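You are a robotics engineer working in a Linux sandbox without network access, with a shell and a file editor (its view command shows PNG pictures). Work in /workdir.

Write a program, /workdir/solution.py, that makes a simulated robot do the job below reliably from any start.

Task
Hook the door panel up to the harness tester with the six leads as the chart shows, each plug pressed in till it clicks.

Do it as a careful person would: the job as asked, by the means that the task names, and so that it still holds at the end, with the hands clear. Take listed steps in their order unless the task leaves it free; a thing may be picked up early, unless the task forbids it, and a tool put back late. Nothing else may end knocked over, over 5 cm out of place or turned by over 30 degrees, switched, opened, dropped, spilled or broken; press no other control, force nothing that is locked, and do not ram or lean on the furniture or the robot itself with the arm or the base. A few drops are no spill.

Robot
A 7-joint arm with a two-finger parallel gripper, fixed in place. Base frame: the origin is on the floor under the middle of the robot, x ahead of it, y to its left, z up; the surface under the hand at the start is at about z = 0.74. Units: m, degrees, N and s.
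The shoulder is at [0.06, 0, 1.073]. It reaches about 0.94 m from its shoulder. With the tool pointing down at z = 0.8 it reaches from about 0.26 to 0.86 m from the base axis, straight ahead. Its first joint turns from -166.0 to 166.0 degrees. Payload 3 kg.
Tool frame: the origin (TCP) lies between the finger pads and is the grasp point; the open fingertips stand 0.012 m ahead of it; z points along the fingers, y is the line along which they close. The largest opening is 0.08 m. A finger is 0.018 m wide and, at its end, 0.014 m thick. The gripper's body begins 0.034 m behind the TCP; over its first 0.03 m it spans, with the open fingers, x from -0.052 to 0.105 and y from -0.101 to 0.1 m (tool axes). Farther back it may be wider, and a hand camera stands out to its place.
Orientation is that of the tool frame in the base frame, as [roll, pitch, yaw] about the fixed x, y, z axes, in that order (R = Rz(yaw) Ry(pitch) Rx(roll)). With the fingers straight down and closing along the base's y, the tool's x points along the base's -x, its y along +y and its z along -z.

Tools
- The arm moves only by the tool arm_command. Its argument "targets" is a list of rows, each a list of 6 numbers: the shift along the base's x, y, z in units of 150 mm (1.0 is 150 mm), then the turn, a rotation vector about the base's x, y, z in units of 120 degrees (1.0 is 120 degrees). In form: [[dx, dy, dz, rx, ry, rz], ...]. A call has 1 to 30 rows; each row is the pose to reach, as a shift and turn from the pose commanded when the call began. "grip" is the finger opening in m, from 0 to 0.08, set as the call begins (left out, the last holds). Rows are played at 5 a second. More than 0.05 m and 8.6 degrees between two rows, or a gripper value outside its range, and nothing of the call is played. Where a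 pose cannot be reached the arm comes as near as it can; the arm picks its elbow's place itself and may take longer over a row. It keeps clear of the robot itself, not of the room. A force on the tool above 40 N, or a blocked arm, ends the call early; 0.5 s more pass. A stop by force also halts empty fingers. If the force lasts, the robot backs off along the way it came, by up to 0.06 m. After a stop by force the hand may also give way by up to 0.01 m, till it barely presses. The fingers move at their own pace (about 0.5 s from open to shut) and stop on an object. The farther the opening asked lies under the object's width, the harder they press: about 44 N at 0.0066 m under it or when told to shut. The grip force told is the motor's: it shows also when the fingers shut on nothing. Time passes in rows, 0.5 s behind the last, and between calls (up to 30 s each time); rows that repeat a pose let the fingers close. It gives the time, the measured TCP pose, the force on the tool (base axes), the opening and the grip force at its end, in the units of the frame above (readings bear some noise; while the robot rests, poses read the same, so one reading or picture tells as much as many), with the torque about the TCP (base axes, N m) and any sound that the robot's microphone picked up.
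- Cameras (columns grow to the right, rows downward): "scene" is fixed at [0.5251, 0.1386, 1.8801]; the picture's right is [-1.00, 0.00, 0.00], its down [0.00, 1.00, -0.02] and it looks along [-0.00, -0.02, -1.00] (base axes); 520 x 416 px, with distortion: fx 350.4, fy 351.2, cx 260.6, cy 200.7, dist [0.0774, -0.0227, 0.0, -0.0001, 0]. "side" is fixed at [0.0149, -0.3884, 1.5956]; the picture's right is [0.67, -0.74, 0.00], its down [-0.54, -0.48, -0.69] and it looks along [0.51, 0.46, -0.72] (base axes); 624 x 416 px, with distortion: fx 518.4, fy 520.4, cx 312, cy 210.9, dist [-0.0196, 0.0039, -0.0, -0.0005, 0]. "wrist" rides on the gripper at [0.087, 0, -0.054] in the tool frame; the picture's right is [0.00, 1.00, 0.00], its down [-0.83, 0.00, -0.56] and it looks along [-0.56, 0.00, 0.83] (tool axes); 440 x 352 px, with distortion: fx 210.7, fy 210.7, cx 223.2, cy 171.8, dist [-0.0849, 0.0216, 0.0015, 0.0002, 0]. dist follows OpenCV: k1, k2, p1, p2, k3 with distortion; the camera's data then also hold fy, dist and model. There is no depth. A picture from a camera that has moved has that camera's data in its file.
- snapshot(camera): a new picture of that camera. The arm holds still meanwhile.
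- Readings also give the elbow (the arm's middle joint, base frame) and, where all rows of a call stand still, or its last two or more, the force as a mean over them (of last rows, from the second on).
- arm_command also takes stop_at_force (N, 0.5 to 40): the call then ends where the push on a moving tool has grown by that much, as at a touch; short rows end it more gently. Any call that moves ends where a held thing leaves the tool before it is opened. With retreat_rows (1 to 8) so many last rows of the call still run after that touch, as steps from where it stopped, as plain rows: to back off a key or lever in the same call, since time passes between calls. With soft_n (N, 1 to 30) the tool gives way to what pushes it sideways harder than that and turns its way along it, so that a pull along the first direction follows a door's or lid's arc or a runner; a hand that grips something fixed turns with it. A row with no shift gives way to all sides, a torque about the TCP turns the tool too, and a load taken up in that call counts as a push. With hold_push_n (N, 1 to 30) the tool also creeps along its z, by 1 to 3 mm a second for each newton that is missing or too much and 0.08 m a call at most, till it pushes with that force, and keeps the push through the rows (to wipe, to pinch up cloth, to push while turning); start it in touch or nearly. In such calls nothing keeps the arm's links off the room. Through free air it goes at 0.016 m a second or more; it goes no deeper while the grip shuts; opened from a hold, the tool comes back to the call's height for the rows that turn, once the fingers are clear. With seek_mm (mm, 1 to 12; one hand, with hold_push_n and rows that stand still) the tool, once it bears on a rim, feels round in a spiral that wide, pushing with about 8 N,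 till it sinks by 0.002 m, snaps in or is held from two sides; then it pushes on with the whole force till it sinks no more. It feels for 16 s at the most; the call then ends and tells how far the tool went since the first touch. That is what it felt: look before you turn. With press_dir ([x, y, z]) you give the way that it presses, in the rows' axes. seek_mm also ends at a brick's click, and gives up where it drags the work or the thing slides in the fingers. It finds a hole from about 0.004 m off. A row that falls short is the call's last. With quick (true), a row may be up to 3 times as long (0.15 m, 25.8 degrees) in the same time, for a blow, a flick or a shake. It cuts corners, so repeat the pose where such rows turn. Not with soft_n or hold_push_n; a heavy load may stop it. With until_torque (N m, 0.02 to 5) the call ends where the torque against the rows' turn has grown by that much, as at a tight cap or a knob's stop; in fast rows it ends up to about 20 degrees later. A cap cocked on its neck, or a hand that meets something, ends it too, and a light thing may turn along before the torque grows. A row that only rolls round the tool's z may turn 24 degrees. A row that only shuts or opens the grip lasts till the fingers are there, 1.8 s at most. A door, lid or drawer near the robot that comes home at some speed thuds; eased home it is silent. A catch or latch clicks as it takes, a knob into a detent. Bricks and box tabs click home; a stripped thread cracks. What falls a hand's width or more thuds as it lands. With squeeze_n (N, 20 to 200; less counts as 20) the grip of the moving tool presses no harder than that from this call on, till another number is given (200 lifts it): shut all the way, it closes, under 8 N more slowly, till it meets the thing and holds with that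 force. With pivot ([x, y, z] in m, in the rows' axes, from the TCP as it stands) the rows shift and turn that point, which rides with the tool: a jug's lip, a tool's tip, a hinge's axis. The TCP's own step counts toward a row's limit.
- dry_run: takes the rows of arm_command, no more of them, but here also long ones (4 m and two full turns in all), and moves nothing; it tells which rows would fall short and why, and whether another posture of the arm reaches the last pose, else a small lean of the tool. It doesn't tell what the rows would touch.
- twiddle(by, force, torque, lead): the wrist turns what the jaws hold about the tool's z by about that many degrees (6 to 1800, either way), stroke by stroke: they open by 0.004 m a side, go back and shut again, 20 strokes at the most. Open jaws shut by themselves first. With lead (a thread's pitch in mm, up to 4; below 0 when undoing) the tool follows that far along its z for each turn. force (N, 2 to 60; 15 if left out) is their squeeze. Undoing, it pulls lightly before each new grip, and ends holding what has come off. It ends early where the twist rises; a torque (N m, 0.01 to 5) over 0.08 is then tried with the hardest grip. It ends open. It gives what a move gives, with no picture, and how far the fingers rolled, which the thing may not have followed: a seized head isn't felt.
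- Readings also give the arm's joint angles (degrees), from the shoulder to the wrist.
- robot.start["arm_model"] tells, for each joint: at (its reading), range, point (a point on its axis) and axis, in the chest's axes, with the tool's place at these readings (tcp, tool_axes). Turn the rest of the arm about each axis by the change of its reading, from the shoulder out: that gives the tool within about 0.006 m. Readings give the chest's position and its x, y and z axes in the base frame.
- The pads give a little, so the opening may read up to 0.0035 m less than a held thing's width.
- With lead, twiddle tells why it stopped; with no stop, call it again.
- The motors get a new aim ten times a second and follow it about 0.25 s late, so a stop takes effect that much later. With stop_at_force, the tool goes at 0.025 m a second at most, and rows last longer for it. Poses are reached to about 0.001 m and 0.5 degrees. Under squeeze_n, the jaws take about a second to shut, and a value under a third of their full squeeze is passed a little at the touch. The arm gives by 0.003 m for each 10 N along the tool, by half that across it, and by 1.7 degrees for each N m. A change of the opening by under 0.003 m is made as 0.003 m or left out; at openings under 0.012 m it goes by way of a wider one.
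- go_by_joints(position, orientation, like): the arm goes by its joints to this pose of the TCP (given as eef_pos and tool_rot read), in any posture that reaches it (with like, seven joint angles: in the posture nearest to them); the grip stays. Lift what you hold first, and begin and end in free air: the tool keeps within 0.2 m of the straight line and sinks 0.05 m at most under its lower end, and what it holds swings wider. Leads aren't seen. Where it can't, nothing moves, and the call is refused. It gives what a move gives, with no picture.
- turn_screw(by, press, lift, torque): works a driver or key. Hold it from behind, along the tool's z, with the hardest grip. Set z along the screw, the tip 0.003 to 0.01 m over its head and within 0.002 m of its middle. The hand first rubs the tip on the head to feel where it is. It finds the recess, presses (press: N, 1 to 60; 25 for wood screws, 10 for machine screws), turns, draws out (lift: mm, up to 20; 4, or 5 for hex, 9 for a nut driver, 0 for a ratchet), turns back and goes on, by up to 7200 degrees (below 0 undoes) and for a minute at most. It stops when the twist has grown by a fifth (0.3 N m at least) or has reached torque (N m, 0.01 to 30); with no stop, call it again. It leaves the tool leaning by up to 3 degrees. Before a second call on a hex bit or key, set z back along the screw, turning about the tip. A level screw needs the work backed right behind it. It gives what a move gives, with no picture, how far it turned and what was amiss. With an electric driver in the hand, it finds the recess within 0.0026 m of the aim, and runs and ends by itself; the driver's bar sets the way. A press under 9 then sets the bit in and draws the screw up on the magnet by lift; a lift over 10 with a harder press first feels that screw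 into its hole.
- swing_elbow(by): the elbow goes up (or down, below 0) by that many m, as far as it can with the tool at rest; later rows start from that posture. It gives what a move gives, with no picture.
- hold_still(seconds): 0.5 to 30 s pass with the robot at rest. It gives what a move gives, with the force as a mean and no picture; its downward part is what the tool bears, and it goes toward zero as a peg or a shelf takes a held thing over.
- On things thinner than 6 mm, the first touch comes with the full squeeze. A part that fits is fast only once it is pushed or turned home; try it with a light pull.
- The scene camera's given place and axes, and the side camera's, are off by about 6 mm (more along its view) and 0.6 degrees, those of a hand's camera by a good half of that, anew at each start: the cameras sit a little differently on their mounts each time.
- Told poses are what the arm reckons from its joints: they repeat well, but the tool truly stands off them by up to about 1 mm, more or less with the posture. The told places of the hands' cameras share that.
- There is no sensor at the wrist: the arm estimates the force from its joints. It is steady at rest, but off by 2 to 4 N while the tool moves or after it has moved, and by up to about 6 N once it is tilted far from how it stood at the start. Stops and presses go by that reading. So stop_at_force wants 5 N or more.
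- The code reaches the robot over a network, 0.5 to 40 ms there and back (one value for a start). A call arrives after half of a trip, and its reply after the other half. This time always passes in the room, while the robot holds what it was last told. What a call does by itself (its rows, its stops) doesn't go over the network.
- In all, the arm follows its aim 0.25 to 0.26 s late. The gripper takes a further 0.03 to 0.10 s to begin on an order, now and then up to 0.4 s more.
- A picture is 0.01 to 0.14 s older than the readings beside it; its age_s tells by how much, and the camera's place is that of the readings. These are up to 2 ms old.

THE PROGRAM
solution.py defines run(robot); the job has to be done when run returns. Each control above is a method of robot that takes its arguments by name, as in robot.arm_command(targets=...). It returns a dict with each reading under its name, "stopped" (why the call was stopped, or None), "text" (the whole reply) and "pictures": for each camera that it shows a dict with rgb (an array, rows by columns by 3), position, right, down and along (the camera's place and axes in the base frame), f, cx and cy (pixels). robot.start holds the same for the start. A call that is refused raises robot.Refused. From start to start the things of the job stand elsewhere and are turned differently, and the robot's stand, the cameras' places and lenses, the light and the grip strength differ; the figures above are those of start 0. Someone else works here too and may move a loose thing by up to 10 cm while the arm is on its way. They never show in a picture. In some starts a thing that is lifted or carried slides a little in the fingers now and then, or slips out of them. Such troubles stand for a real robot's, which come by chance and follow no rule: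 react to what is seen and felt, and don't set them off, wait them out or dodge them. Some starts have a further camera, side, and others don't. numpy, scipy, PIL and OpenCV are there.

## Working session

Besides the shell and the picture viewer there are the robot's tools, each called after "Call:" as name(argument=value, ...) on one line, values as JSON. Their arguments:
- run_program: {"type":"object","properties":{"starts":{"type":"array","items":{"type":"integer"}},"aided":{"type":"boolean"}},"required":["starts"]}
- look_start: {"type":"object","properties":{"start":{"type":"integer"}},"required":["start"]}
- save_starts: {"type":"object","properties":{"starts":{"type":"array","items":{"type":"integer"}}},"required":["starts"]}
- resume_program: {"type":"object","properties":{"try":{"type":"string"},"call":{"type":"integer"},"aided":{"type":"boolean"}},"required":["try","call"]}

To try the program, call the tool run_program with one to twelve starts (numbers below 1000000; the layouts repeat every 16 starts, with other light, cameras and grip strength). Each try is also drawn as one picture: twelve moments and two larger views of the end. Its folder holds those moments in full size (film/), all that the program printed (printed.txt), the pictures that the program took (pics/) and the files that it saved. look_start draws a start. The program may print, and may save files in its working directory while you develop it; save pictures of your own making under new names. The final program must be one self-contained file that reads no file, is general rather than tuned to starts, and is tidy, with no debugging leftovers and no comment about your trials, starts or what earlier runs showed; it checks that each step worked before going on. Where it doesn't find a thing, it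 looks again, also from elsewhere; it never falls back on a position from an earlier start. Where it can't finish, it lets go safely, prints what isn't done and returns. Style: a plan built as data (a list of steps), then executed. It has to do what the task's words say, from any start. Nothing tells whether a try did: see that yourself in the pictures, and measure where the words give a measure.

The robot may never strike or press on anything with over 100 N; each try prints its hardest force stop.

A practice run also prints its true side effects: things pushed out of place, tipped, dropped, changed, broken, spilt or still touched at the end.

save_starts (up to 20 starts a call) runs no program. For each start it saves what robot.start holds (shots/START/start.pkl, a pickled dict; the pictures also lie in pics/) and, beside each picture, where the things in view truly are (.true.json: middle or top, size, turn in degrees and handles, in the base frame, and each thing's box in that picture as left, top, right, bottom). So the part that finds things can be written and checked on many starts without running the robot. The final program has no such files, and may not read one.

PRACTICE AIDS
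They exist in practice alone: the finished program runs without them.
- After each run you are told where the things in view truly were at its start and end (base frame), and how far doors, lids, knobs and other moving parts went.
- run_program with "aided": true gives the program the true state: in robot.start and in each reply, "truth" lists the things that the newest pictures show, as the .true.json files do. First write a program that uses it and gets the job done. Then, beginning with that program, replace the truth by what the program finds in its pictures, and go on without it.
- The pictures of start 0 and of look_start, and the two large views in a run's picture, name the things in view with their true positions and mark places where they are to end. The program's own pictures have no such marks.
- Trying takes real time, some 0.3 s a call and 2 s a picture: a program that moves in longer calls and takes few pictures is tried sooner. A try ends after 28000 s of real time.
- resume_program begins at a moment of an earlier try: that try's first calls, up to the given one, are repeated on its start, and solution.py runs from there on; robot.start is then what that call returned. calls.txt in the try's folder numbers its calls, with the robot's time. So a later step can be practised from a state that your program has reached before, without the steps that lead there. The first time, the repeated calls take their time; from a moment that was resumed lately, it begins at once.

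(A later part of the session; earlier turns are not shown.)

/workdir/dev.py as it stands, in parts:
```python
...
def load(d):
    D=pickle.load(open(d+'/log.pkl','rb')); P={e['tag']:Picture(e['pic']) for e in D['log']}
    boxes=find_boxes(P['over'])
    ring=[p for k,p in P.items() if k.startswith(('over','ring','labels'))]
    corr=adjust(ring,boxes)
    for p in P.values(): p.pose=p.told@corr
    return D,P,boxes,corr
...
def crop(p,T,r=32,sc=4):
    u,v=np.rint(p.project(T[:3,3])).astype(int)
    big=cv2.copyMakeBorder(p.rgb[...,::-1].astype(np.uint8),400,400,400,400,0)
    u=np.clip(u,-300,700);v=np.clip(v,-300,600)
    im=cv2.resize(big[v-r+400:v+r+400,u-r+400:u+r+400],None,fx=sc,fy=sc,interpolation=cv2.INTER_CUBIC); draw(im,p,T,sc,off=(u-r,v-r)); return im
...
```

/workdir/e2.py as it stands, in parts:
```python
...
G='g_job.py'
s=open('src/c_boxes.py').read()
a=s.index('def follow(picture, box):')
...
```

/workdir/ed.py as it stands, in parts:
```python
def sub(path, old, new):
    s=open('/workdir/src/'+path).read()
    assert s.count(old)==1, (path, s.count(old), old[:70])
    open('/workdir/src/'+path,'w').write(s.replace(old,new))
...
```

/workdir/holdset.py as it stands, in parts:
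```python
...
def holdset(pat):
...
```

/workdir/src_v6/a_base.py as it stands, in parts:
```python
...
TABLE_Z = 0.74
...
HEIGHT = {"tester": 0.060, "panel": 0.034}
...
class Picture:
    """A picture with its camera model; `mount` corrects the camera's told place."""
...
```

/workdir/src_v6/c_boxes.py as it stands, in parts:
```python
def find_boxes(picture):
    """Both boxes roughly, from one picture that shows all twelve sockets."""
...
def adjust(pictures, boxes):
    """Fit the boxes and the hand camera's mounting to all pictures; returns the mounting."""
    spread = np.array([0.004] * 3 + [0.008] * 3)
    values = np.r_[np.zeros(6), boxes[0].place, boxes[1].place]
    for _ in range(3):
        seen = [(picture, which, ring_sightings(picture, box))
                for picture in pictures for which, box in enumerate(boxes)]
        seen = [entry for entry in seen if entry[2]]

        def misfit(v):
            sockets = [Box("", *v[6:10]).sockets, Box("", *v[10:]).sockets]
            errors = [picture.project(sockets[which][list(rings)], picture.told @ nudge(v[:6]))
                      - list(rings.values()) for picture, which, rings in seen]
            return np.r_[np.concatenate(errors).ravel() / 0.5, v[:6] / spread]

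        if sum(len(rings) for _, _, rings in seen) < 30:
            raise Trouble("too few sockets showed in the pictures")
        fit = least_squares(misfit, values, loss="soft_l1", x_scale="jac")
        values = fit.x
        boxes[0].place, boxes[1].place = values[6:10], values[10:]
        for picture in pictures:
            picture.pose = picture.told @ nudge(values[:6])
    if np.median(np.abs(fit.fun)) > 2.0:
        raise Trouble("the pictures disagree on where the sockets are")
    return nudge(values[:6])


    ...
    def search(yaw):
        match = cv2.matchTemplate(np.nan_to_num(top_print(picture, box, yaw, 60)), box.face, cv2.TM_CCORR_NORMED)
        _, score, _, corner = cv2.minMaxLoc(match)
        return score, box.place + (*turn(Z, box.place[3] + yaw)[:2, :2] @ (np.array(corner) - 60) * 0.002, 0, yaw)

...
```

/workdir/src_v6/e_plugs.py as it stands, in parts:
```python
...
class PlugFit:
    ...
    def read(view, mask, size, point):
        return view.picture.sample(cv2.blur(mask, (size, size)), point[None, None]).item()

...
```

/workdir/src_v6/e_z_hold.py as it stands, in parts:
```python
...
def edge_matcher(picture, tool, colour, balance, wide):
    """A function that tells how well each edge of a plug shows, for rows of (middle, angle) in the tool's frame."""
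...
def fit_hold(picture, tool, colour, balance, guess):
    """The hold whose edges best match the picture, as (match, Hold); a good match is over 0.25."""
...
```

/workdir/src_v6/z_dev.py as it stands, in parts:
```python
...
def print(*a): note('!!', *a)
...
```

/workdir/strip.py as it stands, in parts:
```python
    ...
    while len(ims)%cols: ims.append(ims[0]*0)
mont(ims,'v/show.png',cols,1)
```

```bash
cd /workdir; for s in 40 41 42 43 44 45 46 47 48 49 50 51; do echo "# $s"; awk '/== white tester/{f=1;n=0} /== blue/{f=0} f&&/hold@/{print}' runs/050_start$s/notes.txt | head -4 | cut -c1-150; done
```

```text
# 40
  hold@65 [5.4, 0.3, 6.7] 89 w1 ov201 guess [5.0, 7.0] 90 match 0.30 KEPT | err [-1.6, 0.6, 0.6] tilt 90 true 90
  hold@72 [-7.4, -1.0, 10.1] 17 w1 ov102 guess [-4.0, 16.0] 4 match 0.30 used | err [-0.4, -0.8, -1.4] tilt 17 true 18
  hold@76 [-4.8, -0.4, 9.4] 15 w1 ov151 guess [-7.0, 10.0] 17 match 0.29 used | err [1.8, -0.1, -2.1] tilt 3 true 1
# 41
  hold@65 [5.1, 0.1, 14.2] 86 w1 ov77 guess [5.0, 12.0] 90 match 0.36 KEPT | err [-3.8, 0.5, 0.2] tilt 90 true 90
  hold@72 [-6.8, -0.3, 20.6] 9 w1 ov33 guess [-4.0, 22.0] 4 match 0.32 used | err [3.2, 0.0, -1.9] tilt 8 true 11
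  hold@76 [-8.1, -0.5, 21.2] 10 w1 ov24 guess [-7.0, 21.0] 9 match 0.34 used | err [0.7, -1.0, -1.2] tilt 1 true 3
  hold@82 [-8.6, -0.5, 20.3] 10 w1 ov26 guess [-8.0, 21.0] 10 match 0.32 used | err [1.9, -1.0, -0.7] tilt 0 true 1
# 42
  hold@70 [2.2, -0.5, 9.8] 86 w1 ov158 guess [5.0, 7.0] 90 match 0.42 KEPT | err [-1.0, 0.7, -0.1] tilt 90 true 90
  hold@77 [-5.6, -0.0, 13.4] 8 w1 ov105 guess [-4.0, 16.0] 4 match 0.31 used | err [0.3, 0.2, -0.1] tilt 8 true 10
  hold@80 [-2.0, 0.2, 9.6] 4 w1 ov200 guess [-6.0, 13.0] 8 match 0.35 used | err [4.8, -0.3, -3.8] tilt 3 true 2
  hold@122 [8.6, 0.1, 17.6] 1 w1 ov49 guess [-2.0, 9.0] 10 match 0.25 KEPT | err [-2.3, 0.3, -15.4] tilt 0 true 3
# 43
  hold@139 [3.6, -0.2, 8.9] 86 w1 ov177 guess [5.0, 7.0] 90 match 0.37 KEPT | err [-1.5, 0.2, 0.2] tilt 90 true 90
  hold@146 [-5.0, 0.1, 12.8] 11 w1 ov115 guess [-4.0, 16.0] 4 match 0.34 used | err [-0.0, 0.3, -0.8] tilt 11 true 13
  hold@149 [0.3, -1.4, 8.4] 6 w1 ov217 guess [-5.0, 13.0] 11 match 0.33 used | err [5.8, -1.9, -5.5] tilt 5 true 2
  hold@168 [12.0, -0.1, 11.5] -4 w1 ov43 guess [-2.0, 9.0] 10 match 0.24 KEPT | err [-2.8, -2.4, -12.3] tilt 0 true 8
# 44
  hold@122 [5.7, -0.3, 9.7] 89 w1 ov144 guess [5.0, 7.0] 90 match 0.34 KEPT | err [-1.4, 0.1, -2.0] tilt 90 true 90
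  hold@129 [-5.0, -0.3, 13.6] 11 w1 ov106 guess [-4.0, 16.0] 4 match 0.33 used | err [1.6, -0.4, -2.1] tilt 11 true 15
  hold@132 [-5.6, -0.7, 14.2] 12 w1 ov94 guess [-5.0, 14.0] 11 match 0.28 used | err [1.0, -0.9, -1.9] tilt 1 true 3
# 45
  hold@64 [0.0, 0.9, 10.9] 55 w1 ov159 guess [1.0, 12.0] 60 match 0.34 KEPT | err [0.5, -0.1, -0.2] tilt 90 true 89
  hold@71 [-9.3, -0.2, 13.0] 11 w1 ov64 guess [-7.0, 17.0] 4 match 0.30 used | err [-0.4, -0.4, 0.3] tilt 11 true 12
  hold@74 [-3.9, 0.7, 9.8] 8 w1 ov167 guess [-9.0, 13.0] 11 match 0.29 used | err [5.2, 0.8, -2.4] tilt 3 true 1
# 46
  hold@128 [2.9, -0.2, 9.1] 86 w1 ov172 guess [5.0, 7.0] 90 match 0.42 KEPT | err [-1.7, 0.2, 0.1] tilt 90 true 90
  hold@135 [-6.6, 0.2, 11.5] 9 w1 ov110 guess [-4.0, 16.0] 4 match 0.35 used | err [0.7, 0.1, -0.6] tilt 9 true 11
  hold@138 [-2.2, -0.6, 8.9] 5 w1 ov206 guess [-7.0, 12.0] 9 match 0.32 used | err [4.0, 0.1, -4.2] tilt 3 true 2
# 47
  hold@72 [1.5, -0.1, 9.4] 86 w1 ov166 guess [5.0, 6.0] 90 match 0.35 KEPT | err [-0.8, 0.4, 1.3] tilt 81 true 82
  hold@79 [-5.3, -0.1, 10.9] 7 w1 ov136 guess [-4.0, 17.0] 4 match 0.32 used | err [0.8, -0.8, -0.1] tilt 7 true 9
  hold@82 [-2.5, 0.0, 8.5] 4 w1 ov209 guess [-5.0, 11.0] 7 match 0.29 used | err [4.4, -0.2, -1.7] tilt 3 true 2
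  hold@88 [-1.5, 0.0, 7.6] 3 w1 ov225 guess [-2.0, 8.0] 4 match 0.30 used | err [5.0, -0.6, -2.8] tilt 1 true 5
# 48
  hold@67 [3.1, 0.2, 9.7] 86 w1 ov163 guess [5.0, 7.0] 90 match 0.42 KEPT | err [-0.7, 0.8, -0.3] tilt 90 true 90
  hold@74 [-7.1, -0.2, 11.4] 14 w1 ov99 guess [-4.0, 16.0] 4 match 0.36 used | err [0.1, -0.4, -0.6] tilt 14 true 15
  hold@78 [-6.6, -0.0, 11.7] 14 w1 ov103 guess [-7.0, 11.0] 14 match 0.32 used | err [0.6, 1.1, -0.5] tilt 0 true 1
# 49
  hold@67 [8.0, 0.5, 5.0] 74 w1 ov183 guess [5.0, 5.0] 80 match 0.49 KEPT | err [-3.8, -0.1, 0.8] tilt 76 true 73
  hold@74 [-4.8, -0.4, 11.9] 7 w1 ov133 guess [-4.0, 13.0] 4 match 0.35 used | err [0.1, -0.6, -0.3] tilt 7 true 9
  hold@77 [-3.4, -0.6, 11.5] 7 w1 ov155 guess [-5.0, 12.0] 7 match 0.30 used | err [1.3, -0.4, 0.3] tilt 0 true 2
# 50
  hold@67 [0.9, 0.7, 16.1] 86 w1 ov45 guess [5.0, 12.0] 90 match 0.37 used | err [-4.5, 1.1, 4.8] tilt 86 true 90
  hold@74 [-14.2, -0.1, 20.4] 8 w1 ov0 guess [-5.0, 22.0] 4 match 0.36 used | err [0.3, 0.4, 2.5] tilt 8 true 9
  hold@95 [4.8, 1.2, 10.9] 67 w0 ov180 guess [3.0, 9.0] 70 match 0.39 KEPT | err [-1.8, 0.1, -0.4] tilt 90 true 90
  hold@101 [-7.0, -0.0, 15.3] 4 w0 ov94 guess [-6.0, 16.0] 4 match 0.33 used | err [0.2, -0.0, 2.6] tilt 5 true 6
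# 51
  hold@104 [6.0, -0.1, 8.9] 73 w0 ov197 guess [6.0, 7.0] 80 match 0.27 KEPT | err [-0.8, -0.0, -0.4] tilt 64 true 60
  hold@111 [-4.0, 0.5, 12.5] 5 w0 ov157 guess [-5.0, 17.0] 4 match 0.31 used | err [-0.0, -0.2, -0.7] tilt 5 true 7
  hold@114 [-14.2, 1.0, 21.6] 24 w0 ov0 guess [-4.0, 13.0] 5 match 0.25 KEPT | err [-0.4, 0.4, 0.1] tilt 0 true 2
  hold@133 [-2.2, 0.8, 12.3] 10 w1 ov155 guess [-2.0, 9.0] 10 match 0.25 KEPT | err [0.4, -0.8, -2.9] tilt 0 true 1
```

```bash
cd /workdir; cat > t_su.py <<'E'
import pickle,glob,re,numpy as np
np.set_printoptions(precision=1,suppress=True,linewidth=160)
rows=[]
for d in sorted(glob.glob('runs/050_start*')):
    L=open(d+'/notes.txt').read().split('\n'); prev=None; g=None
    for l in L:
        m=re.search(r'grasp@.*ang (-?\d+) w(\d) lean (\d+)',l)
        if m: g=m.groups(); prev=None; continue
        m=re.search(r'hold@\d+ \[(.*?)\] (-?\d+) w(\d) ov(\d+) guess \[(.*?)\] (-?\d+) match ([\d.]+) (\w+)(.*)',l)
        if m and g:
            mid=np.array(eval(m[1])); a=int(m[2]); gs=np.array(eval(m[5])); ga=int(m[6])
            if prev is None: prev=(mid,a,gs,ga,float(m[7])); continue
            if abs(prev[3])>25: rows.append((d[-2:],g,prev,mid,a,int(m[4]),gs,float(m[7])))
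            g=None
rows.sort(key=lambda r:(int(r[1][0]),r[1][1],r[2][2][1]))
for s,g,p,mid,a,ov,gs,m in rows:
    if int(g[0]) in(60,) and int(g[2])==30 and s not in('50','40'): continue
    print(s,'/'.join(g),'plan',p[2],'seen',p[0][[0,2]],p[1],'-> pred',gs,'seen',mid[[0,2]],a,'ov',ov,'' if m>0.26 else 'bad')
E
python t_su.py
```

```text
45 -90/0/0 plan [-5.  5.] seen [ 4.3 -6.9] -82 -> pred [ 4. 15.] seen [1.1 7.3] 120 ov 239 bad
46 -90/0/0 plan [-5.  5.] seen [-1.8  2.6] -83 -> pred [ 4. 15.] seen [-5.1  7. ] 101 ov 233 
42 -90/1/0 plan [-5.  7.] seen [-5.8  7.4] 90 -> pred [ 4. 16.] seen [ 6.7 13.8] -14 ov 82 
47 -90/1/0 plan [-5.  7.] seen [-6.3  7.1] 93 -> pred [ 4. 16.] seen [ 6.6 11.9] -14 ov 101 
48 -90/1/0 plan [-5.  7.] seen [-4.9  9.4] 91 -> pred [ 4. 16.] seen [ 7.2 18.3] -12 ov 47 
49 -90/1/0 plan [-5.  7.] seen [-11.2  10. ] 91 -> pred [ 4. 16.] seen [ 5.8 14.2] -12 ov 92 
51 -90/1/0 plan [-5.  7.] seen [-8.3  8.3] 93 -> pred [ 4. 16.] seen [ 3.  15.5] -18 ov 98 
46 -80/1/10 plan [-4.  9.] seen [-1.3  6.2] -78 -> pred [ 5. 17.] seen [ 6.2 14.1] -10 ov 90 
45 30/0/32 plan [3. 7.] seen [3.2 5.5] 26 -> pred [-1.  8.] seen [-3.6  8.5] 11 ov 213 
43 30/1/42 plan [2. 9.] seen [11.5 11.5] 23 -> pred [ 6. 13.] seen [ 6.8 13.9] 1 ov 111 
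48 40/0/17 plan [4. 6.] seen [1.  9.3] 44 -> pred [-2.  9.] seen [-6.3 12.2] 13 ov 104 
47 40/0/29 plan [4. 7.] seen [3.9 6.5] 36 -> pred [-2.  9.] seen [-5.5 10.6] 9 ov 156 
46 40/0/26 plan [3. 8.] seen [1.6 9.3] 45 -> pred [-3. 11.] seen [-6.3 12.6] 12 ov 100 
40 50/0/22 plan [4. 9.] seen [5.9 7.3] 43 -> pred [-4. 13.] seen [-4.9 12. ] 3 ov 156 
41 50/0/40 plan [ 0. 11.] seen [ 2.  13.2] 45 -> pred [-7. 14.] seen [-5.3 14. ] 1 ov 110 
49 50/0/40 plan [ 0. 11.] seen [ 0.1 12.4] 44 -> pred [-7. 14.] seen [-7.3 14.1] 4 ov 85 
50 50/0/40 plan [ 0. 11.] seen [-1.9 14.2] 45 -> pred [-7. 14.] seen [-10.5  15.3] 6 ov 42 
41 50/1/40 plan [-1. 12.] seen [ 0.2 11.8] 45 -> pred [-8. 15.] seen [-8.5 13.2] 6 ov 76 
47 50/1/40 plan [-1. 12.] seen [2.8 8.2] 35 -> pred [-3. 10.] seen [-2.3  9.1] 9 ov 198 
48 50/1/22 plan [ 2. 12.] seen [ 4.5 11.5] 50 -> pred [-6. 16.] seen [-6.2 14.4] 0 ov 99 
50 50/1/39 plan [-2. 14.] seen [-3.7 18.8] 47 -> pred [-12.  23.] seen [-14.5  19.3] 2 ov 4 
42 60/0/13 plan [4. 7.] seen [5.8 6.1] 56 -> pred [-4. 13.] seen [-9.2 11.6] 12 ov 93 
50 60/0/30 plan [ 2. 10.] seen [ 0.2 11.3] 57 -> pred [-6. 15.] seen [-9.1 12.6] 10 ov 90 
50 60/0/30 plan [ 2. 10.] seen [ 0.7 11.4] 56 -> pred [-6. 15.] seen [-8.9 13.6] 8 ov 87 
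50 60/0/30 plan [ 2. 10.] seen [ 8.8 18.2] 59 -> pred [-7. 28.] seen [-6.8 23.3] -6 ov 15 
45 60/0/22 plan [ 3. 11.] seen [ 0.9 13.7] 57 -> pred [-6. 18.] seen [-10.4  16.3] 8 ov 34 
42 60/0/27 plan [ 2. 12.] seen [11.3 18.8] 64 -> pred [-7. 31.] seen [-4.8 22.5] 2 ov 31 
48 60/0/32 plan [-1. 15.] seen [ 0.1 12.3] 56 -> pred [-9. 20.] seen [-11.4  13.9] 9 ov 52 
48 60/1/14 plan [5. 6.] seen [-2.8 16.2] 82 -> pred [-7. 20.] seen [-13.9  16.6] 13 ov 1 
40 60/1/30 plan [ 1. 11.] seen [ 1.  10.9] 56 -> pred [-7. 17.] seen [-8.  12.8] 4 ov 86 
40 60/1/30 plan [ 1. 11.] seen [-0.1 11.3] 56 -> pred [-7. 17.] seen [-9.  12.9] 6 ov 71 
40 60/1/30 plan [ 1. 11.] seen [ 2.1 11.4] 56 -> pred [-7. 17.] seen [-7.4 13.4] 4 ov 91 
50 60/1/30 plan [ 1. 11.] seen [-2.3 11.3] 54 -> pred [-7. 17.] seen [-9.7 12.7] 11 ov 57 
40 60/1/30 plan [ 1. 12.] seen [ 3.1 11.7] 55 -> pred [-7. 17.] seen [-6.  13.1] 3 ov 108 
50 60/1/30 plan [ 1. 12.] seen [ 1.  14.2] 54 -> pred [-7. 17.] seen [-11.7  16.9] 8 ov 22 
50 60/1/30 plan [ 1. 12.] seen [ 0.1 12.7] 55 -> pred [-7. 17.] seen [-10.6  15.3] 7 ov 38 
50 60/1/30 plan [ 1. 12.] seen [-1.7 10.7] 71 -> pred [-7. 15.] seen [-9.9 11.2] 13 ov 61 
50 60/1/30 plan [ 1. 12.] seen [-1.1 13.4] 55 -> pred [-7. 17.] seen [-10.6  15. ] 6 ov 42 
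50 60/1/30 plan [ 1. 12.] seen [ 1.8 11.5] 57 -> pred [-7. 17.] seen [-8.1 13.5] 5 ov 100 
46 60/1/31 plan [-0. 14.] seen [ 0. 16.] 57 -> pred [-8. 19.] seen [-10.7  18.3] 11 ov 22 
40 60/1/32 plan [-2. 16.] seen [-1.3 22.1] 57 -> pred [-10.  21.] seen [-14.2  24.3] 0 ov 1 
50 70/0/20 plan [3. 9.] seen [ 4.8 10.9] 67 -> pred [-6. 16.] seen [-7.  15.3] 4 ov 94 
43 70/0/29 plan [ 2. 11.] seen [2.3 9.2] 70 -> pred [-6. 17.] seen [-10.2  13.7] 9 ov 67 
43 70/0/23 plan [ 2. 13.] seen [-0.5 16.4] 68 -> pred [-7. 20.] seen [-11.   17.9] 12 ov 20 
50 70/0/23 plan [ 2. 14.] seen [ 0.3 14.8] 68 -> pred [-7. 21.] seen [-11.8  16.9] 10 ov 32 
40 70/1/20 plan [ 3. 10.] seen [ 2.3 10.4] 66 -> pred [-6. 17.] seen [-9.3 14.5] 8 ov 57 
40 70/1/20 plan [ 3. 10.] seen [5.7 8.1] 59 -> pred [-4. 14.] seen [-6. 12.] 5 ov 116 
42 70/1/20 plan [ 3. 10.] seen [ 2.7 12.6] 65 -> pred [-6. 17.] seen [-8.8 17. ] 12 ov 42 
42 70/1/20 plan [ 3. 10.] seen [ 3.3 12. ] 66 -> pred [-6. 17.] seen [-8.3 15.2] 9 ov 62 
43 70/1/20 plan [ 3. 10.] seen [ 2.3 11.4] 66 -> pred [-6. 17.] seen [-7.9 14.1] 7 ov 73 
43 70/1/20 plan [ 3. 10.] seen [ 2.3 10.1] 66 -> pred [-6. 17.] seen [-7.  12.9] 6 ov 94 
44 70/1/20 plan [ 3. 10.] seen [ 2.4 12. ] 66 -> pred [-6. 17.] seen [-9.5 15.7] 9 ov 46 
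44 70/1/20 plan [ 3. 10.] seen [ 3.1 10.4] 66 -> pred [-6. 17.] seen [-7.1 13.9] 5 ov 87 
45 70/1/20 plan [ 3. 10.] seen [ 3.8 10.8] 66 -> pred [-6. 17.] seen [-7.  14.2] 5 ov 86 
47 70/1/20 plan [ 3. 10.] seen [ 4.4 12.5] 66 -> pred [-6. 17.] seen [-6.4 15.6] 5 ov 80 
49 70/1/20 plan [ 3. 10.] seen [ 3.5 12. ] 67 -> pred [-6. 17.] seen [-7.3 15.4] 4 ov 76 
50 70/1/20 plan [ 3. 10.] seen [ 3.2 11.3] 68 -> pred [-6. 17.] seen [-7.2 13. ] 6 ov 112 
51 70/1/20 plan [ 3. 10.] seen [ 2.4 12. ] 67 -> pred [-6. 17.] seen [-7.6 15. ] 8 ov 69 
51 80/0/26 plan [6. 7.] seen [6.  8.9] 73 -> pred [-5. 17.] seen [-4.  12.5] 5 ov 157 
42 80/0/32 plan [3. 8.] seen [ 3.2 12.3] 70 -> pred [-7. 20.] seen [-6.6 14.3] 7 ov 105 
47 80/0/16 plan [ 3. 12.] seen [-3.5  9. ] 72 -> pred [-7. 11.] seen [-10.5   8.4] 24 ov 88 
50 80/0/16 plan [ 4. 12.] seen [ 4.6 11.2] 94 -> pred [-4. 21.] seen [-9.1 14.5] 14 ov 70 
50 80/0/16 plan [ 4. 12.] seen [ 0.  16.9] 76 -> pred [-8. 23.] seen [-14.5  21.4] 14 ov 0 
49 80/1/4 plan [5. 5.] seen [8. 5.] 74 -> pred [-4. 13.] seen [-4.8 11.9] 7 ov 133 
45 80/1/10 plan [4. 9.] seen [ 4.2 10.3] 76 -> pred [-5. 17.] seen [-6.  13.3] 6 ov 103 
47 80/1/10 plan [4. 9.] seen [3.5 9.9] 76 -> pred [-5. 17.] seen [-7.1 13.8] 8 ov 86 
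49 80/1/10 plan [4. 9.] seen [4.1 9.9] 77 -> pred [-5. 17.] seen [-7.1 13.4] 10 ov 86 
51 80/1/10 plan [4. 9.] seen [ 3.9 10.4] 77 -> pred [-5. 17.] seen [-7.9 15.1] 8 ov 66 
43 80/1/18 plan [ 4. 13.] seen [-0.9 16.6] 77 -> pred [-7. 22.] seen [-15.6  21.8] 15 ov 0 
48 80/1/16 plan [ 3. 14.] seen [ 2.4 12.9] 76 -> pred [-6. 23.] seen [-8.8 15.5] 20 ov 43 
48 80/1/16 plan [ 3. 14.] seen [ 2.9 16.1] 76 -> pred [-6. 23.] seen [-11.6  22.3] 18 ov 1 
51 80/1/16 plan [ 3. 14.] seen [ 3.  13.6] 77 -> pred [-6. 23.] seen [-9.  16.2] 10 ov 62 
40 90/0/0 plan [5. 5.] seen [5.7 5.3] 80 -> pred [-4. 14.] seen [-5.8 12.6] 2 ov 118 
41 90/0/0 plan [5. 5.] seen [1.9 6.7] 78 -> pred [-5. 13.] seen [-9.4 10.3] 17 ov 71 
42 90/0/0 plan [5. 5.] seen [6.  5.4] 78 -> pred [-4. 14.] seen [-6.7 10.3] 14 ov 140 
44 90/0/0 plan [5. 5.] seen [1.9 9.4] 84 -> pred [-5. 16.] seen [-9.5 13.7] 13 ov 53 
45 90/0/0 plan [5. 5.] seen [5.4 5. ] 87 -> pred [-4. 15.] seen [-8.2 11.2] 19 ov 104 
46 90/0/0 plan [5. 5.] seen [2.8 6.7] 90 -> pred [-4. 15.] seen [-2.3  9.8] 84 ov 153 
49 90/0/0 plan [5. 5.] seen [2.  6.9] 78 -> pred [-5. 13.] seen [-8.7  9. ] 16 ov 93 
51 90/0/0 plan [5. 5.] seen [1.9 9.7] 80 -> pred [-5. 16.] seen [-9.  13.7] 11 ov 61 
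47 90/1/9 plan [5. 6.] seen [1.5 9.4] 86 -> pred [-4. 17.] seen [-5.3 10.9] 7 ov 136 
40 90/1/0 plan [5. 7.] seen [5.4 6.7] 89 -> pred [-4. 16.] seen [-7.4 10.1] 17 ov 102 
40 90/1/0 plan [5. 7.] seen [6.  3.1] 89 -> pred [-4. 16.] seen [-8.1  9.7] 23 ov 90 
40 90/1/0 plan [5. 7.] seen [4.6 6.9] 91 -> pred [-4. 16.] seen [-7.9 10.3] 17 ov 94 
41 90/1/0 plan [5. 7.] seen [2.7 8.6] 85 -> pred [-4. 16.] seen [-5.6 11.4] 12 ov 120 
41 90/1/0 plan [5. 7.] seen [1.3 8.4] 87 -> pred [-4. 16.] seen [-6.5  9.2] 22 ov 120 
41 90/1/0 plan [5. 7.] seen [5.3 6.8] 91 -> pred [-4. 16.] seen [-0.3  9.4] 71 ov 168 
42 90/1/0 plan [5. 7.] seen [2.2 9.8] 86 -> pred [-4. 16.] seen [-5.6 13.4] 8 ov 105 
43 90/1/0 plan [5. 7.] seen [3.6 8.9] 86 -> pred [-4. 16.] seen [-5.  12.8] 11 ov 115 
44 90/1/0 plan [5. 7.] seen [5.7 9.7] 89 -> pred [-4. 16.] seen [-5.  13.6] 11 ov 106 
46 90/1/0 plan [5. 7.] seen [2.9 9.1] 86 -> pred [-4. 16.] seen [-6.6 11.5] 9 ov 110 
46 90/1/0 plan [5. 7.] seen [1.4 8.3] 86 -> pred [-4. 16.] seen [-0.   9.6] 83 ov 162 
47 90/1/0 plan [5. 7.] seen [3.6 8. ] 91 -> pred [-4. 16.] seen [-9.1 11.2] 15 ov 71 
48 90/1/0 plan [5. 7.] seen [3.1 9.7] 86 -> pred [-4. 16.] seen [-7.1 11.4] 14 ov 99 
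48 90/1/0 plan [5. 7.] seen [3.9 8.9] 88 -> pred [-4. 16.] seen [2.  9.5] 77 ov 175 
50 90/1/0 plan [5. 7.] seen [2.8 9.9] 90 -> pred [-4. 16.] seen [-9.2 12.6] 15 ov 61 
40 90/1/12 plan [ 5. 12.] seen [ 2.2 14.6] 86 -> pred [-4. 22.] seen [-12.5  24. ] 14 ov 0 
40 90/1/12 plan [ 5. 12.] seen [ 5.2 11.4] 90 -> pred [-4. 22.] seen [-7.5 17.6] 7 ov 53 
41 90/1/12 plan [ 5. 12.] seen [ 5.1 14.2] 86 -> pred [-4. 22.] seen [-6.8 20.6] 9 ov 33 
41 90/1/12 plan [ 5. 12.] seen [ 1.7 14.8] 85 -> pred [-4. 22.] seen [-9.6 19.2] 13 ov 24 
44 90/1/12 plan [ 5. 12.] seen [ 1.6 12.5] 89 -> pred [-4. 22.] seen [-9.7 15.8] 14 ov 38 
49 90/1/12 plan [ 5. 12.] seen [ 2.3 14.6] 86 -> pred [-4. 22.] seen [-10.8  22. ] 13 ov 8 
50 90/1/12 plan [ 5. 12.] seen [ 0.9 16.1] 86 -> pred [-5. 22.] seen [-14.2  20.4] 8 ov 0 
50 90/1/12 plan [ 5. 12.] seen [ 1.1 16.8] 86 -> pred [-5. 23.] seen [-12.9  21.6] 15 ov 0 
```

```bash
cd /workdir; cat holdset.py | head -40; cat t_hold2.py | head -50; cat mvs.py; ls runs | sed 's/_start.*//' | uniq -c | tail -20
```

```text
from dev import *
def holdset(pat):
    S=[]
    for d in sorted(glob.glob('runs/%s*'%pat)):
        D=pickle.load(open(d+'/log.pkl','rb')); L=D['log']; pics={e['n']:e for e in L if e['kind']=='pic'}
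        for e in L:
            if e['kind']!='hold': continue
            q=pics[e['n']]; tool=q['pose']; t=None
            for u in q['truth'] or []:
                if u['name']==e['colour']+' plug' and np.linalg.norm(apply(inverse(tool),u['centre']))<0.035: t=u
            h=Hold(*e['hold']); g=Hold(*e['guess']); true=None
            if t:
                phis=np.arange(-120,120,0.5); tl=np.array([angle_between(tool[:3,:3]@turn(Y,a)[:,2],-Z) for a in phis])
                tl=np.minimum(tl,180-tl); tilt=t.get('tilt',0) or 0
                phi=phis[(np.abs(tl-tilt)+0.02*np.abs(phis-g.angle)).argmin()]
                c=apply(inverse(tool),t['centre']); true=Hold(c-turn(Y,phi)[:,2]*0.005,phi,h.wide)
            S.append(dict(run=d[5:],n=e['n'],pic=Picture(q['pic'],D['corr']),tool=tool,colour=e['colour'],bal=D['balance'],est=h,guess=g,true=true,stack=q['stack'][-2],t=t))
    return S
if __name__=='__main__':
    S=holdset('015'); print(len(S),S[0]['t'])
    for name,sel in (('pick+',lambda s:s['stack']=='pick' and s['guess'].angle>0),('pick-',lambda s:s['stack']=='pick' and s['guess'].angle<=0),('up+',lambda s:s['stack']!='pick' and s['guess'].angle>0),('up-',lambda s:s['stack']!='pick' and s['guess'].angle<=0)):
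        R=[s for s in S if s['true'] and sel(s)]
        for k in ('est','guess'):
            E=np.array([np.r_[(s[k].middle-s['true'].middle)*1000,s[k].angle-s['true'].angle,(s[k].tip-s['true'].tip)[[0,2]]*1000] for s in R])
            print(name,k,len(R),'med',np.round(np.median(E,0),1),'mad',np.round(1.48*np.median(np.abs(E-np.median(E,0)),0),1),'p95',np.round(np.percentile(np.abs(E),95,axis=0),1))
from holdset import *
import holdset as H
for a in sys.argv[2:]: exec(a,H.__dict__); import dev; exec(a,dev.__dict__)
S=[s for s in holdset(sys.argv[1]) if s['true'] and not (s['true'].angle<-30 and s['guess'].angle>0)]; t0=time.time()
for s in S: s['m'],s['new']=fit_hold(s['pic'],s['tool'],s['colour'],s['bal'],s['guess'])
print('%.2f s each'%((time.time()-t0)/len(S)))
for lo,hi in ((-100,-40),(-40,0),(0,33),(33,65),(65,120)):
  for w in (1,0):
    R=[s for s in S if lo<=s['true'].angle<hi and s['true'].wide==w]
    if not R: continue
    E=np.array([np.r_[(s['new'].middle-s['true'].middle)*1000,s['new'].angle-s['true'].angle,(s['new'].tip-s['true'].tip)[[0,2]]*1000] for s in R])
    print(lo,hi,'w',w,len(R),'med',np.round(np.median(E,0),1),'mad',np.round(1.48*np.median(np.abs(E-np.median(E,0)),0),1),'match %.2f %.2f'%(np.median([s['m'] for s in R]),min(s['m'] for s in R)))
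for s in S if len(sys.argv)<3 else []:
    e=(s['new'].tip-s['true'].tip)*1000
    if abs(s['new'].angle-s['true'].angle)>7 or np.linalg.norm(e)>4.5: print(s['run'][4:],s['n'],s['colour'],s['stack'],'true %.0f guess %.0f new %.0f'%(s['true'].angle,s['guess'].angle,s['new'].angle),np.round(e),'%.2f'%s['m'])
# usage: mvs.py run from to : moves with position in the bench frame
from dev import *
D=pickle.load(open(glob.glob('runs/'+sys.argv[1])[0]+'/log.pkl','rb')); a,b=int(sys.argv[2]),int(sys.argv[3])
B=Bench(Box('tester',*D['bench'][0]),Box('panel',*D['bench'][1]),D['bench'][2])
for e in D['log']:
    if e['kind']=='move' and a<=e['n']<=b:
        r=e['r']; R=Rotation.from_euler('xyz',r['tool_rot'],degrees=True).as_matrix(); P=frame(r['eef_pos'],R)
        print(e['n'],'/'.join(e['stack'][-2:]).ljust(22),np.round(apply(inverse(B.top),r['eef_pos'])*1000).astype(int),'face %4.0f lean %2.0f'%(wrap(Arm.parts(P)[1]-heading(B.top[:3,0])),angle_between(R[:,2],-Z)),'F',np.round(r['contact_force']).astype(int),'op %.1f'%(r['opening']*1000),'t %.0f'%r['clock'],(r['stopped'] or '')[:40],r.get('heard',''))
     12 031
      1 032
      1 033
      1 034
      1 035
      1 036
      6 037
      1 038
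      1 039
      1 040
      1 041
      1 042
      1 043
      1 044
      1 045
      1 046
      1 047
      1 048
      1 049
     12 050
```

```bash
cd /workdir; cat > t_tq.py <<'E'
import pickle,glob,numpy as np,sys
np.set_printoptions(precision=2,suppress=True,linewidth=160)
for d in sorted(glob.glob('runs/050_start*')):
    D=pickle.load(open(d+'/log.pkl','rb')); ok=[]
    for e in D['log']:
        if e['kind']=='move' and ('climb_out' in e['stack'] or e['stack'][-1]=='let_go'):
            r=e['r']; F=np.array(r['contact_force']); T=np.array(r['torque'])
            if r['stopped'] or np.linalg.norm(F)>6: print(d[-2:],e['n'],'/'.join(e['stack']),'z %.3f'%(r['eef_pos'][2]-0.74),'op %.4f'%r['opening'],F.round(0),T,'arm %.3f'%(np.linalg.norm(T)/np.linalg.norm(F)))
            else: ok.append((np.linalg.norm(F),np.linalg.norm(T)))
    print(d[-2:],'free F,T pct',np.percentile(ok,[50,95,100],axis=0).T.ravel())
E
python t_tq.py
```

```text
40 free F,T pct [1.35 2.17 2.64 0.13 0.24 0.3 ]
41 free F,T pct [1.65 2.94 3.48 0.16 0.3  0.42]
42 free F,T pct [1.81 3.38 3.81 0.23 0.41 0.43]
43 free F,T pct [2.16 3.48 4.   0.17 0.25 0.29]
44 free F,T pct [2.64 3.94 4.64 0.25 0.42 0.52]
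45 free F,T pct [1.47 2.78 3.27 0.18 0.35 0.37]
46 free F,T pct [2.78 4.11 4.55 0.31 0.49 0.6 ]
47 606 let_go/climb_out/touch z 0.188 op 0.0267 [-3. -2. -6.] [ 0.16  0.11 -0.3 ] arm 0.052
47 607 let_go z 0.244 op 0.0259 [-15.  -2. -32.] [ 0.65  0.84 -0.32] arm 0.031
47 608 let_go z 0.252 op 0.0269 [ 0. -0.  1.] [-0.14 -0.16 -0.02] arm 0.164
47 free F,T pct [1.44 2.59 2.98 0.21 0.38 0.51]
48 520 recover/climb_out/touch z 0.134 op 0.0036 [-0.  4. -6.] [ 0.09 -0.2   0.25] arm 0.047
48 521 climb_out/shed/touch z 0.131 op 0.0036 [ 3.  4. -5.] [ 0.09 -0.1   0.21] arm 0.034
48 522 recover/climb_out/touch z 0.135 op 0.0036 [ 2.  8. -8.] [-0.04 -0.24 -0.05] arm 0.022
48 523 climb_out/shed/touch z 0.129 op 0.0036 [-4. -2. -4.] [ 0.01 -0.09  0.18] arm 0.034
48 524 recover/climb_out/touch z 0.137 op 0.0036 [-2. -0. -4.] [-0.16 -0.16 -0.01] arm 0.046
48 525 climb_out/shed/touch z 0.131 op 0.0036 [-3. -2. -3.] [-0.04 -0.2   0.18] arm 0.055
48 526 recover/climb_out/touch z 0.137 op 0.0036 [-3. -3. -5.] [-0.09 -0.26  0.12] arm 0.046
48 527 climb_out/shed/touch z 0.130 op 0.0033 [-1. -3. -4.] [ 0.05 -0.14  0.05] arm 0.033
48 528 recover/climb_out/touch z 0.137 op 0.0033 [-2. -4. -4.] [-0.04 -0.42  0.34] arm 0.088
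48 529 recover/climb_out/touch z 0.185 op 0.0033 [  2.  -6. -19.] [-0.23 -0.5  -0.05] arm 0.028
48 906 recover/climb_out/touch z 0.179 op 0.0030 [-2.  2. -6.] [ 0.1  -0.28 -0.01] arm 0.043
48 908 recover/climb_out/touch z 0.143 op 0.0030 [ 5. -2. -5.] [ 0.1  -0.05  0.09] arm 0.020
48 909 climb_out/shed/touch z 0.133 op 0.0030 [ 3. -6. -6.] [-0.07 -0.14  0.11] arm 0.022
48 910 recover/climb_out/touch z 0.139 op 0.0030 [ 3. -5. -6.] [ 0.05 -0.17 -0.08] arm 0.024
48 911 climb_out/shed/touch z 0.133 op 0.0030 [ 4. -7. -6.] [-0.13 -0.04 -0.06] arm 0.015
48 912 recover/climb_out/touch z 0.138 op 0.0030 [ 3. -6. -6.] [-0.08 -0.2  -0.01] arm 0.023
48 913 climb_out/shed/touch z 0.131 op 0.0030 [ 3. -6. -6.] [-0.08 -0.23  0.26] arm 0.040
48 914 recover/climb_out/touch z 0.137 op 0.0030 [ 3. -6. -6.] [ 0.11 -0.16  0.12] arm 0.027
48 915 recover/climb_out/touch z 0.184 op 0.0030 [  4. -12. -17.] [0.07 0.01 0.02] arm 0.004
48 959 let_go/climb_out/touch z 0.122 op 0.0276 [ 1. -0. -2.] [ 0.15 -0.11  0.09] arm 0.076
48 960 climb_out/shed/touch z 0.131 op 0.0276 [ 4.  0. -3.] [ 0.19 -0.19  0.11] arm 0.054
48 961 let_go/climb_out/touch z 0.154 op 0.0276 [ 3.  0. -3.] [-0.01 -0.25  0.09] arm 0.059
48 free F,T pct [1.62 2.75 3.12 0.2  0.38 0.49]
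49 free F,T pct [1.85 2.84 3.61 0.25 0.38 0.38]
50 840 recover/climb_out/touch z 0.138 op 0.0035 [-7. -4. -5.] [ 0.07 -0.51  0.04] arm 0.055
50 841 climb_out/shed/touch z 0.131 op 0.0035 [-0.  1. -2.] [ 0.02 -0.19 -0.02] arm 0.094
50 842 recover/climb_out/touch z 0.137 op 0.0035 [ 1.  3. -6.] [ 0.03  0.01 -0.07] arm 0.012
50 free F,T pct [3.2  4.63 5.85 0.2  0.34 0.46]
51 free F,T pct [1.73 2.93 4.46 0.22 0.32 0.42]
```

```bash
cd /workdir; cat > e1.py <<'E'
from ed import *
sub('c_boxes.py','''    """Fit the boxes and the hand camera's mounting to all pictures; returns the mounting."""
    spread = np.array([0.004] * 3 + [0.008] * 3)
''','''    """Fit the boxes and the hand camera's mounting to all pictures; returns the mounting."""
    spread = np.array([0.004] * 3 + [0.008] * 3)
    tops = np.array([TABLE_Z + HEIGHT[box.name] for box in boxes])
''')
sub('c_boxes.py','''v[:6] / spread]''','''v[:6] / spread, (v[[8, 12]] - tops) / 0.0002]''')
E
python e1.py; cat > t_adj2.py <<'E'
from dev import *
out={}
for d in sorted(glob.glob('runs/050_start*')):
    D=pickle.load(open(d+'/log.pkl','rb'))
    pics=[e for e in D['log'] if e['kind']=='pic']
    P=[Picture(e['pic']) for e in pics if 'rough_boxes' in e['stack']][-1:]+[Picture(e['pic']) for e in pics if e['stack'][-1]=='survey'][:5]
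    boxes=find_boxes(P[0]); c=adjust(P,boxes); out[d]=(c,[b.place for b in boxes])
    print(d[-2:],'z',np.round([(boxes[0].place[2]-0.8)*1000,(boxes[1].place[2]-0.774)*1000],1),'old',np.round((D['bench'][0][2]-0.8)*1000,1),'mount',np.round(c[:3,3]*1000,1),np.round(D['corr'][:3,3]*1000,1),np.round(np.degrees(cv2.Rodrigues(c[:3,:3])[0].ravel()),2),np.round(np.degrees(cv2.Rodrigues(D['corr'][:3,:3])[0].ravel()),2),'dxy',np.round((boxes[0].place-D['bench'][0])[:2]*1000,1))
pickle.dump(out,open('v/adj.pkl','wb'))
E
python t_adj2.py
```

```text
Traceback (most recent call last):
  File "/workdir/t_adj2.py", line 6, in <module>
    P=[Picture(e['pic']) for e in pics if 'rough_boxes' in e['stack']][-1:]+[Picture(e['pic']) for e in pics if e['stack'][-1]=='survey'][:5]
                                                                                                                ~~~~~~~~~~^^^^
IndexError: list index out of range
```

```bash
cd /workdir; sed -i "s/e\['stack'\]\[-1\]=='survey'/e['stack'][-1:]==['survey']/" t_adj2.py; python t_adj2.py
```

```text
40 z [ 0.1 -0. ] old 0.2 mount [-0.5 -1.3  6.6] [-0.5 -1.3  6.5] [-0.04  0.26 -0.14] [-0.04  0.26 -0.14] dxy [0. 0.]
41 z [-0.1 -0. ] old -0.6 mount [ 0.4  1.1 -5.6] [ 0.4  0.8 -5.2] [0.07 0.47 0.17] [0.06 0.47 0.17] dxy [-0. -0.]
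42 z [-0.1 -0.1] old -1.1 mount [-0.8  2.1 -3.3] [-0.8  1.7 -2.5] [-0.1   0.15  0.31] [-0.11  0.15  0.31] dxy [-0.  -0.1]
43 z [ 0.  -0.1] old -0.4 mount [-1.  -0.6 -6. ] [-1.  -0.9 -5.6] [0.08 0.21 0.  ] [ 0.07  0.21 -0.  ] dxy [ 0. -0.]
44 z [ 0.1 -0. ] old 0.3 mount [-2.  -2.4  6. ] [-2.  -2.3  5.8] [-0.08  0.25 -0.02] [-0.08  0.25 -0.02] dxy [0. 0.]
45 z [-0.1 -0. ] old -0.6 mount [4.1 4.2 9.8] [ 4.   3.9 10.3] [-0.03  0.15  0.08] [-0.04  0.15  0.08] dxy [ 0.  -0.1]
46 z [0. 0.] old 0.2 mount [-1.   0.6 -4.4] [-1.   0.7 -4.6] [-0.28  0.01 -0.1 ] [-0.27  0.01 -0.1 ] dxy [-0.  0.]
47 z [-0.1 -0. ] old -1.1 mount [-3.1 -0.1 -3.2] [-3.1 -0.5 -2.4] [-0.04  0.14  0.2 ] [-0.05  0.14  0.19] dxy [ 0.  -0.1]
48 z [-0. -0.] old -0.2 mount [-3.3  1.3 -0.2] [-3.3  1.3 -0.1] [-0.07  0.1   0.34] [-0.07  0.1   0.34] dxy [-0. -0.]
49 z [-0.  -0.1] old -0.5 mount [-0.4 -0.5  2.1] [-0.4 -0.8  2.5] [-0.36  0.05  0.04] [-0.38  0.05  0.04] dxy [-0. -0.]
50 z [-0.2 -0.2] old -2.3 mount [1.5 2.4 4.2] [1.5 1.4 6. ] [-0.04 -0.22 -0.2 ] [-0.09 -0.21 -0.18] dxy [ 0.  -0.1]
51 z [-0.1 -0.1] old -0.8 mount [-1.9 -0.6 -5.6] [-1.9 -0.9 -5. ] [-0.51 -0.09  0.16] [-0.53 -0.09  0.16] dxy [ 0. -0.]
```

```bash
cd /workdir; cat > t_wh.py <<'E'
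from holdset import *
import holdset as H, dev
adj=pickle.load(open('v/adj.pkl','rb'))
S=holdset('050')
for s in S: s['pic'].pose=s['pic'].told@adj['runs/'+s['run']][0]
S=[s for s in S if s['true'] and s['stack']=='aim']
pickle.dump(S,open('v/aimset.pkl','wb'))
W=[s for s in S if s['colour']=='white']
ims=[]
for s in W:
    m,h=fit_hold(s['pic'],s['tool'],'white',s['bal'],s['guess']); e=(h.tip-s['true'].tip)*1000
    M=edge_matcher(s['pic'],s['tool'],'white',s['bal'],h.wide)
    print(s['run'][-2:],s['n'],'w%d'%h.wide,'z %.3f'%(s['tool'][2,3]-0.74),'%.2f'%m,np.round(e,1),'guess err',np.round((s['guess'].tip-s['true'].tip)*1000,1),np.round(M(np.r_[h.middle,h.angle][None]).ravel(),2))
    if s['tool'][2,3]>0.86 and len(ims)<12:
        im=crop(s['pic'],s['tool']@h.pose,r=45,sc=4); cv2.putText(im,'%s %d'%(s['run'][-2:],s['n']),(3,14),0,0.5,(0,0,255)); ims.append(im)
cv2.imwrite('v/show.png',np.vstack([np.hstack(ims[i:i+4]) for i in (0,4,8)]))
E
python t_wh.py
```

```text
40 45 w1 z 0.116 0.31 [-0.9  0.6 -0.3] guess err [-0.2  0.5 -0.4] [0.53 0.5  0.18 0.32 0.54 0.07 0.17 0.21]
40 76 w1 z 0.138 0.29 [ 1.3 -0.2 -1.8] guess err [-0.2 -0.7 -1.6] [0.42 0.54 0.3  0.01 0.48 0.32 0.05 0.2 ]
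41 45 w1 z 0.117 0.31 [-0.  -0.6 -1.8] guess err [ 1.8 -0.2 -2.3] [0.53 0.42 0.13 0.48 0.5  0.09 0.21 0.12]
41 76 w1 z 0.148 0.34 [-0.1 -1.  -1.3] guess err [ 0.9 -0.8 -1.6] [0.49 0.51 0.25 0.51 0.55 0.22 0.08 0.09]
41 82 w1 z 0.148 0.32 [ 2. -1. -1.] guess err [ 2.6 -1.   0.1] [0.52 0.57 0.2  0.47 0.45 0.21 0.08 0.07]
42 46 w1 z 0.115 0.38 [ 0.  -0.2 -0.2] guess err [-2.8  0.3 -0.3] [0.67 0.6  0.17 0.61 0.53 0.03 0.22 0.18]
42 80 w1 z 0.140 0.35 [ 3.1 -0.3 -4.4] guess err [ 1.  -0.5  0. ] [0.63 0.61 0.11 0.48 0.56 0.19 0.07 0.14]
42 122 w1 z 0.134 0.26 [ 4.2  0.5 -8.2] guess err [ -3.2   0.3 -15.2] [ 0.59  0.57 -0.07  0.12  0.37  0.47  0.02 -0.03]
42 130 w1 z 0.137 0.23 [ 6.2 -0.2 -4.6] guess err [ -3.   -0.1 -13.4] [ 0.55  0.47 -0.06 -0.01  0.39  0.37  0.06  0.02]
42 138 w1 z 0.137 0.25 [10.5 -0.9 -7.6] guess err [ -3.7  -0.5 -12.6] [ 0.58  0.49 -0.04 -0.05  0.6   0.42  0.05 -0.05]
42 211 w0 z 0.142 0.29 [ 0.3 -0.8 -1.1] guess err [ 0.4 -0.4 -0.4] [0.65 0.57 0.23 0.1  0.56 0.06 0.03 0.12]
43 110 w1 z 0.119 0.45 [ 6.1  0.  -1.8] guess err [ 2.6 -0.4 -1.3] [0.69 0.58 0.39 0.55 0.56 0.23 0.36 0.22]
43 149 w1 z 0.140 0.33 [ 3.5 -1.8 -5.4] guess err [ 0.5 -0.4 -1. ] [0.33 0.54 0.33 0.2  0.58 0.37 0.05 0.19]
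43 168 w1 z 0.135 0.24 [  8.1  -2.5 -10.3] guess err [ -0.1  -2.4 -12.6] [ 0.5   0.53 -0.01 -0.04  0.51  0.38  0.03  0.03]
43 176 w1 z 0.138 0.27 [ 7.1 -1.7 -1.5] guess err [ -5.8  -1.3 -11.5] [ 0.5   0.59 -0.13  0.28  0.01  0.49  0.18  0.2 ]
43 220 w0 z 0.141 0.31 [14.4  0.6 -4.6] guess err [-0.4  0.3 -0.9] [ 0.38  0.61  0.39 -0.02  0.64  0.06  0.18  0.23]
43 251 w0 z 0.143 0.30 [ 2.6 -0.1 -4.1] guess err [ 3.3 -0.2 -3.4] [0.57 0.59 0.19 0.09 0.24 0.4  0.26 0.09]
44 68 w1 z 0.116 0.33 [ 0.2  0.  -0.1] guess err [ 0.6 -0.7 -0.6] [ 0.56  0.61  0.13 -0.04  0.69 -0.    0.33  0.35]
44 100 w1 z 0.112 0.41 [-0.1 -0.   0.3] guess err [ 0.1 -0.1  0.3] [ 0.61  0.61  0.34  0.59  0.66 -0.01  0.19  0.26]
44 132 w1 z 0.142 0.28 [ 2.1 -0.9 -1.9] guess err [ 2.3 -0.4 -2.6] [ 0.56  0.54  0.15  0.24  0.66  0.08 -0.02  0.03]
45 45 w1 z 0.116 0.29 [ 3.7  1.1 -3.8] guess err [ 0.5  1.6 -0.4] [0.44 0.59 0.28 0.01 0.51 0.31 0.06 0.13]
45 74 w1 z 0.140 0.29 [ 4.8 -0.6 -2.6] guess err [ 0.4 -0.1  0.7] [0.44 0.41 0.4  0.1  0.55 0.25 0.05 0.09]
46 46 w1 z 0.117 0.40 [ 4.7  0.5 -0.9] guess err [ 1.9  0.4 -1.6] [0.71 0.6  0.16 0.58 0.68 0.05 0.25 0.19]
46 138 w1 z 0.140 0.33 [ 2.3  0.  -3.8] guess err [-0.8  0.8 -1.5] [ 0.61  0.65 -0.1   0.5   0.58  0.23  0.05  0.08]
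47 45 w1 z 0.118 0.34 [ 9.6  0.5 -1.9] guess err [ 2.   0.5 -1.3] [0.39 0.5  0.16 0.48 0.54 0.19 0.21 0.22]
47 82 w1 z 0.138 0.29 [ 4.1 -0.2 -2.4] guess err [ 2.5 -0.3  0.6] [ 0.71  0.61  0.03 -0.04  0.7   0.15  0.1   0.09]
47 88 w1 z 0.137 0.30 [ 3.1 -0.6 -3.3] guess err [ 2.4 -0.6 -1.7] [ 0.7   0.57  0.19 -0.01  0.65  0.18  0.13  0.03]
47 96 w1 z 0.136 0.28 [ 2.8 -1.  -3.7] guess err [-0.5 -0.1 -2. ] [ 0.26  0.53  0.26  0.07  0.55  0.34 -0.01  0.2 ]
47 146 w0 z 0.142 0.29 [ 0.1 -0.2 -0.2] guess err [-0.5 -0.   1.3] [0.59 0.58 0.27 0.15 0.61 0.02 0.04 0.1 ]
48 46 w1 z 0.115 0.37 [-0.1  0.9 -0.1] guess err [-1.1  0.8 -0.7] [0.61 0.57 0.15 0.56 0.63 0.03 0.2  0.21]
48 78 w1 z 0.138 0.32 [ 0.2  1.1 -0.5] guess err [-0.2  0.9 -0.7] [ 0.47  0.64 -0.09  0.55  0.65  0.01  0.13  0.21]
49 46 w1 z 0.116 0.42 [ 1.7 -0.4 -0.5] guess err [ 1.3 -0.4 -0.5] [ 0.72  0.65  0.2   0.63  0.72 -0.01  0.21  0.23]
49 77 w1 z 0.140 0.30 [ 2.3 -0.4 -0.3] guess err [ 0.6 -0.1  0.6] [ 0.63  0.64  0.05  0.17  0.67 -0.03  0.09  0.17]
50 45 w1 z 0.112 0.36 [-0.7  0.1 -0.4] guess err [-1.1  0.7  1.3] [0.7  0.55 0.41 0.23 0.66 0.01 0.17 0.18]
50 104 w0 z 0.142 0.28 [ 3.   0.8 -0.2] guess err [-0.2  0.   3. ] [ 0.66  0.63 -0.03  0.23 -0.01  0.49  0.18  0.05]
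50 107 w0 z 0.140 0.30 [17.1  0.9 -5.8] guess err [2.3 0.8 1.2] [0.54 0.66 0.23 0.01 0.65 0.06 0.13 0.15]
50 138 w0 z 0.138 0.29 [18.6 -0.2 -7.7] guess err [-0.  -0.7  2.2] [ 0.51  0.67  0.19 -0.03  0.64 -0.01  0.2   0.18]
50 243 w0 z 0.139 0.33 [-20.6   1.   12.6] guess err [0.2 0.8 1.7] [ 0.15  0.56  0.28  0.05  0.7  -0.03  0.45  0.45]
50 248 w0 z 0.139 0.26 [-0.3  0.2 -0.2] guess err [0.7 0.3 2. ] [ 0.67  0.57 -0.2   0.09  0.72  0.01 -0.01  0.21]
50 253 w0 z 0.139 0.25 [ 0.6  0.7 -0.1] guess err [1.1 1.1 2.5] [ 0.64  0.57 -0.19  0.06  0.73  0.02 -0.    0.21]
50 258 w0 z 0.139 0.31 [-21.9   1.2  14.4] guess err [-0.5  1.1  2.4] [ 0.15  0.62  0.13  0.06  0.69 -0.09  0.47  0.43]
51 46 w1 z 0.116 0.35 [ 0.3  1.2 -0.4] guess err [-2.5  0.8  0.7] [0.54 0.54 0.15 0.49 0.51 0.13 0.19 0.25]
51 61 w1 z 0.111 0.32 [-1.7  1.2 -0.5] guess err [-1.   0.6 -2.6] [0.56 0.47 0.08 0.49 0.55 0.04 0.14 0.21]
51 114 w0 z 0.140 0.25 [-3.2  0.9  6.3] guess err [-1.1  0.4  0.1] [ 0.44  0.48 -0.02  0.24  0.55 -0.04  0.18  0.18]
51 133 w1 z 0.137 0.25 [ 0.6 -0.  -0.4] guess err [ 0.7 -0.8 -3. ] [ 0.62  0.54  0.    0.2   0.55 -0.02  0.13 -0.02]
51 141 w1 z 0.138 0.26 [ 1.8  0.5 -0.4] guess err [ 0.5 -0.5 -2.4] [ 0.58  0.49  0.02  0.22  0.58  0.02  0.18 -0.01]
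```

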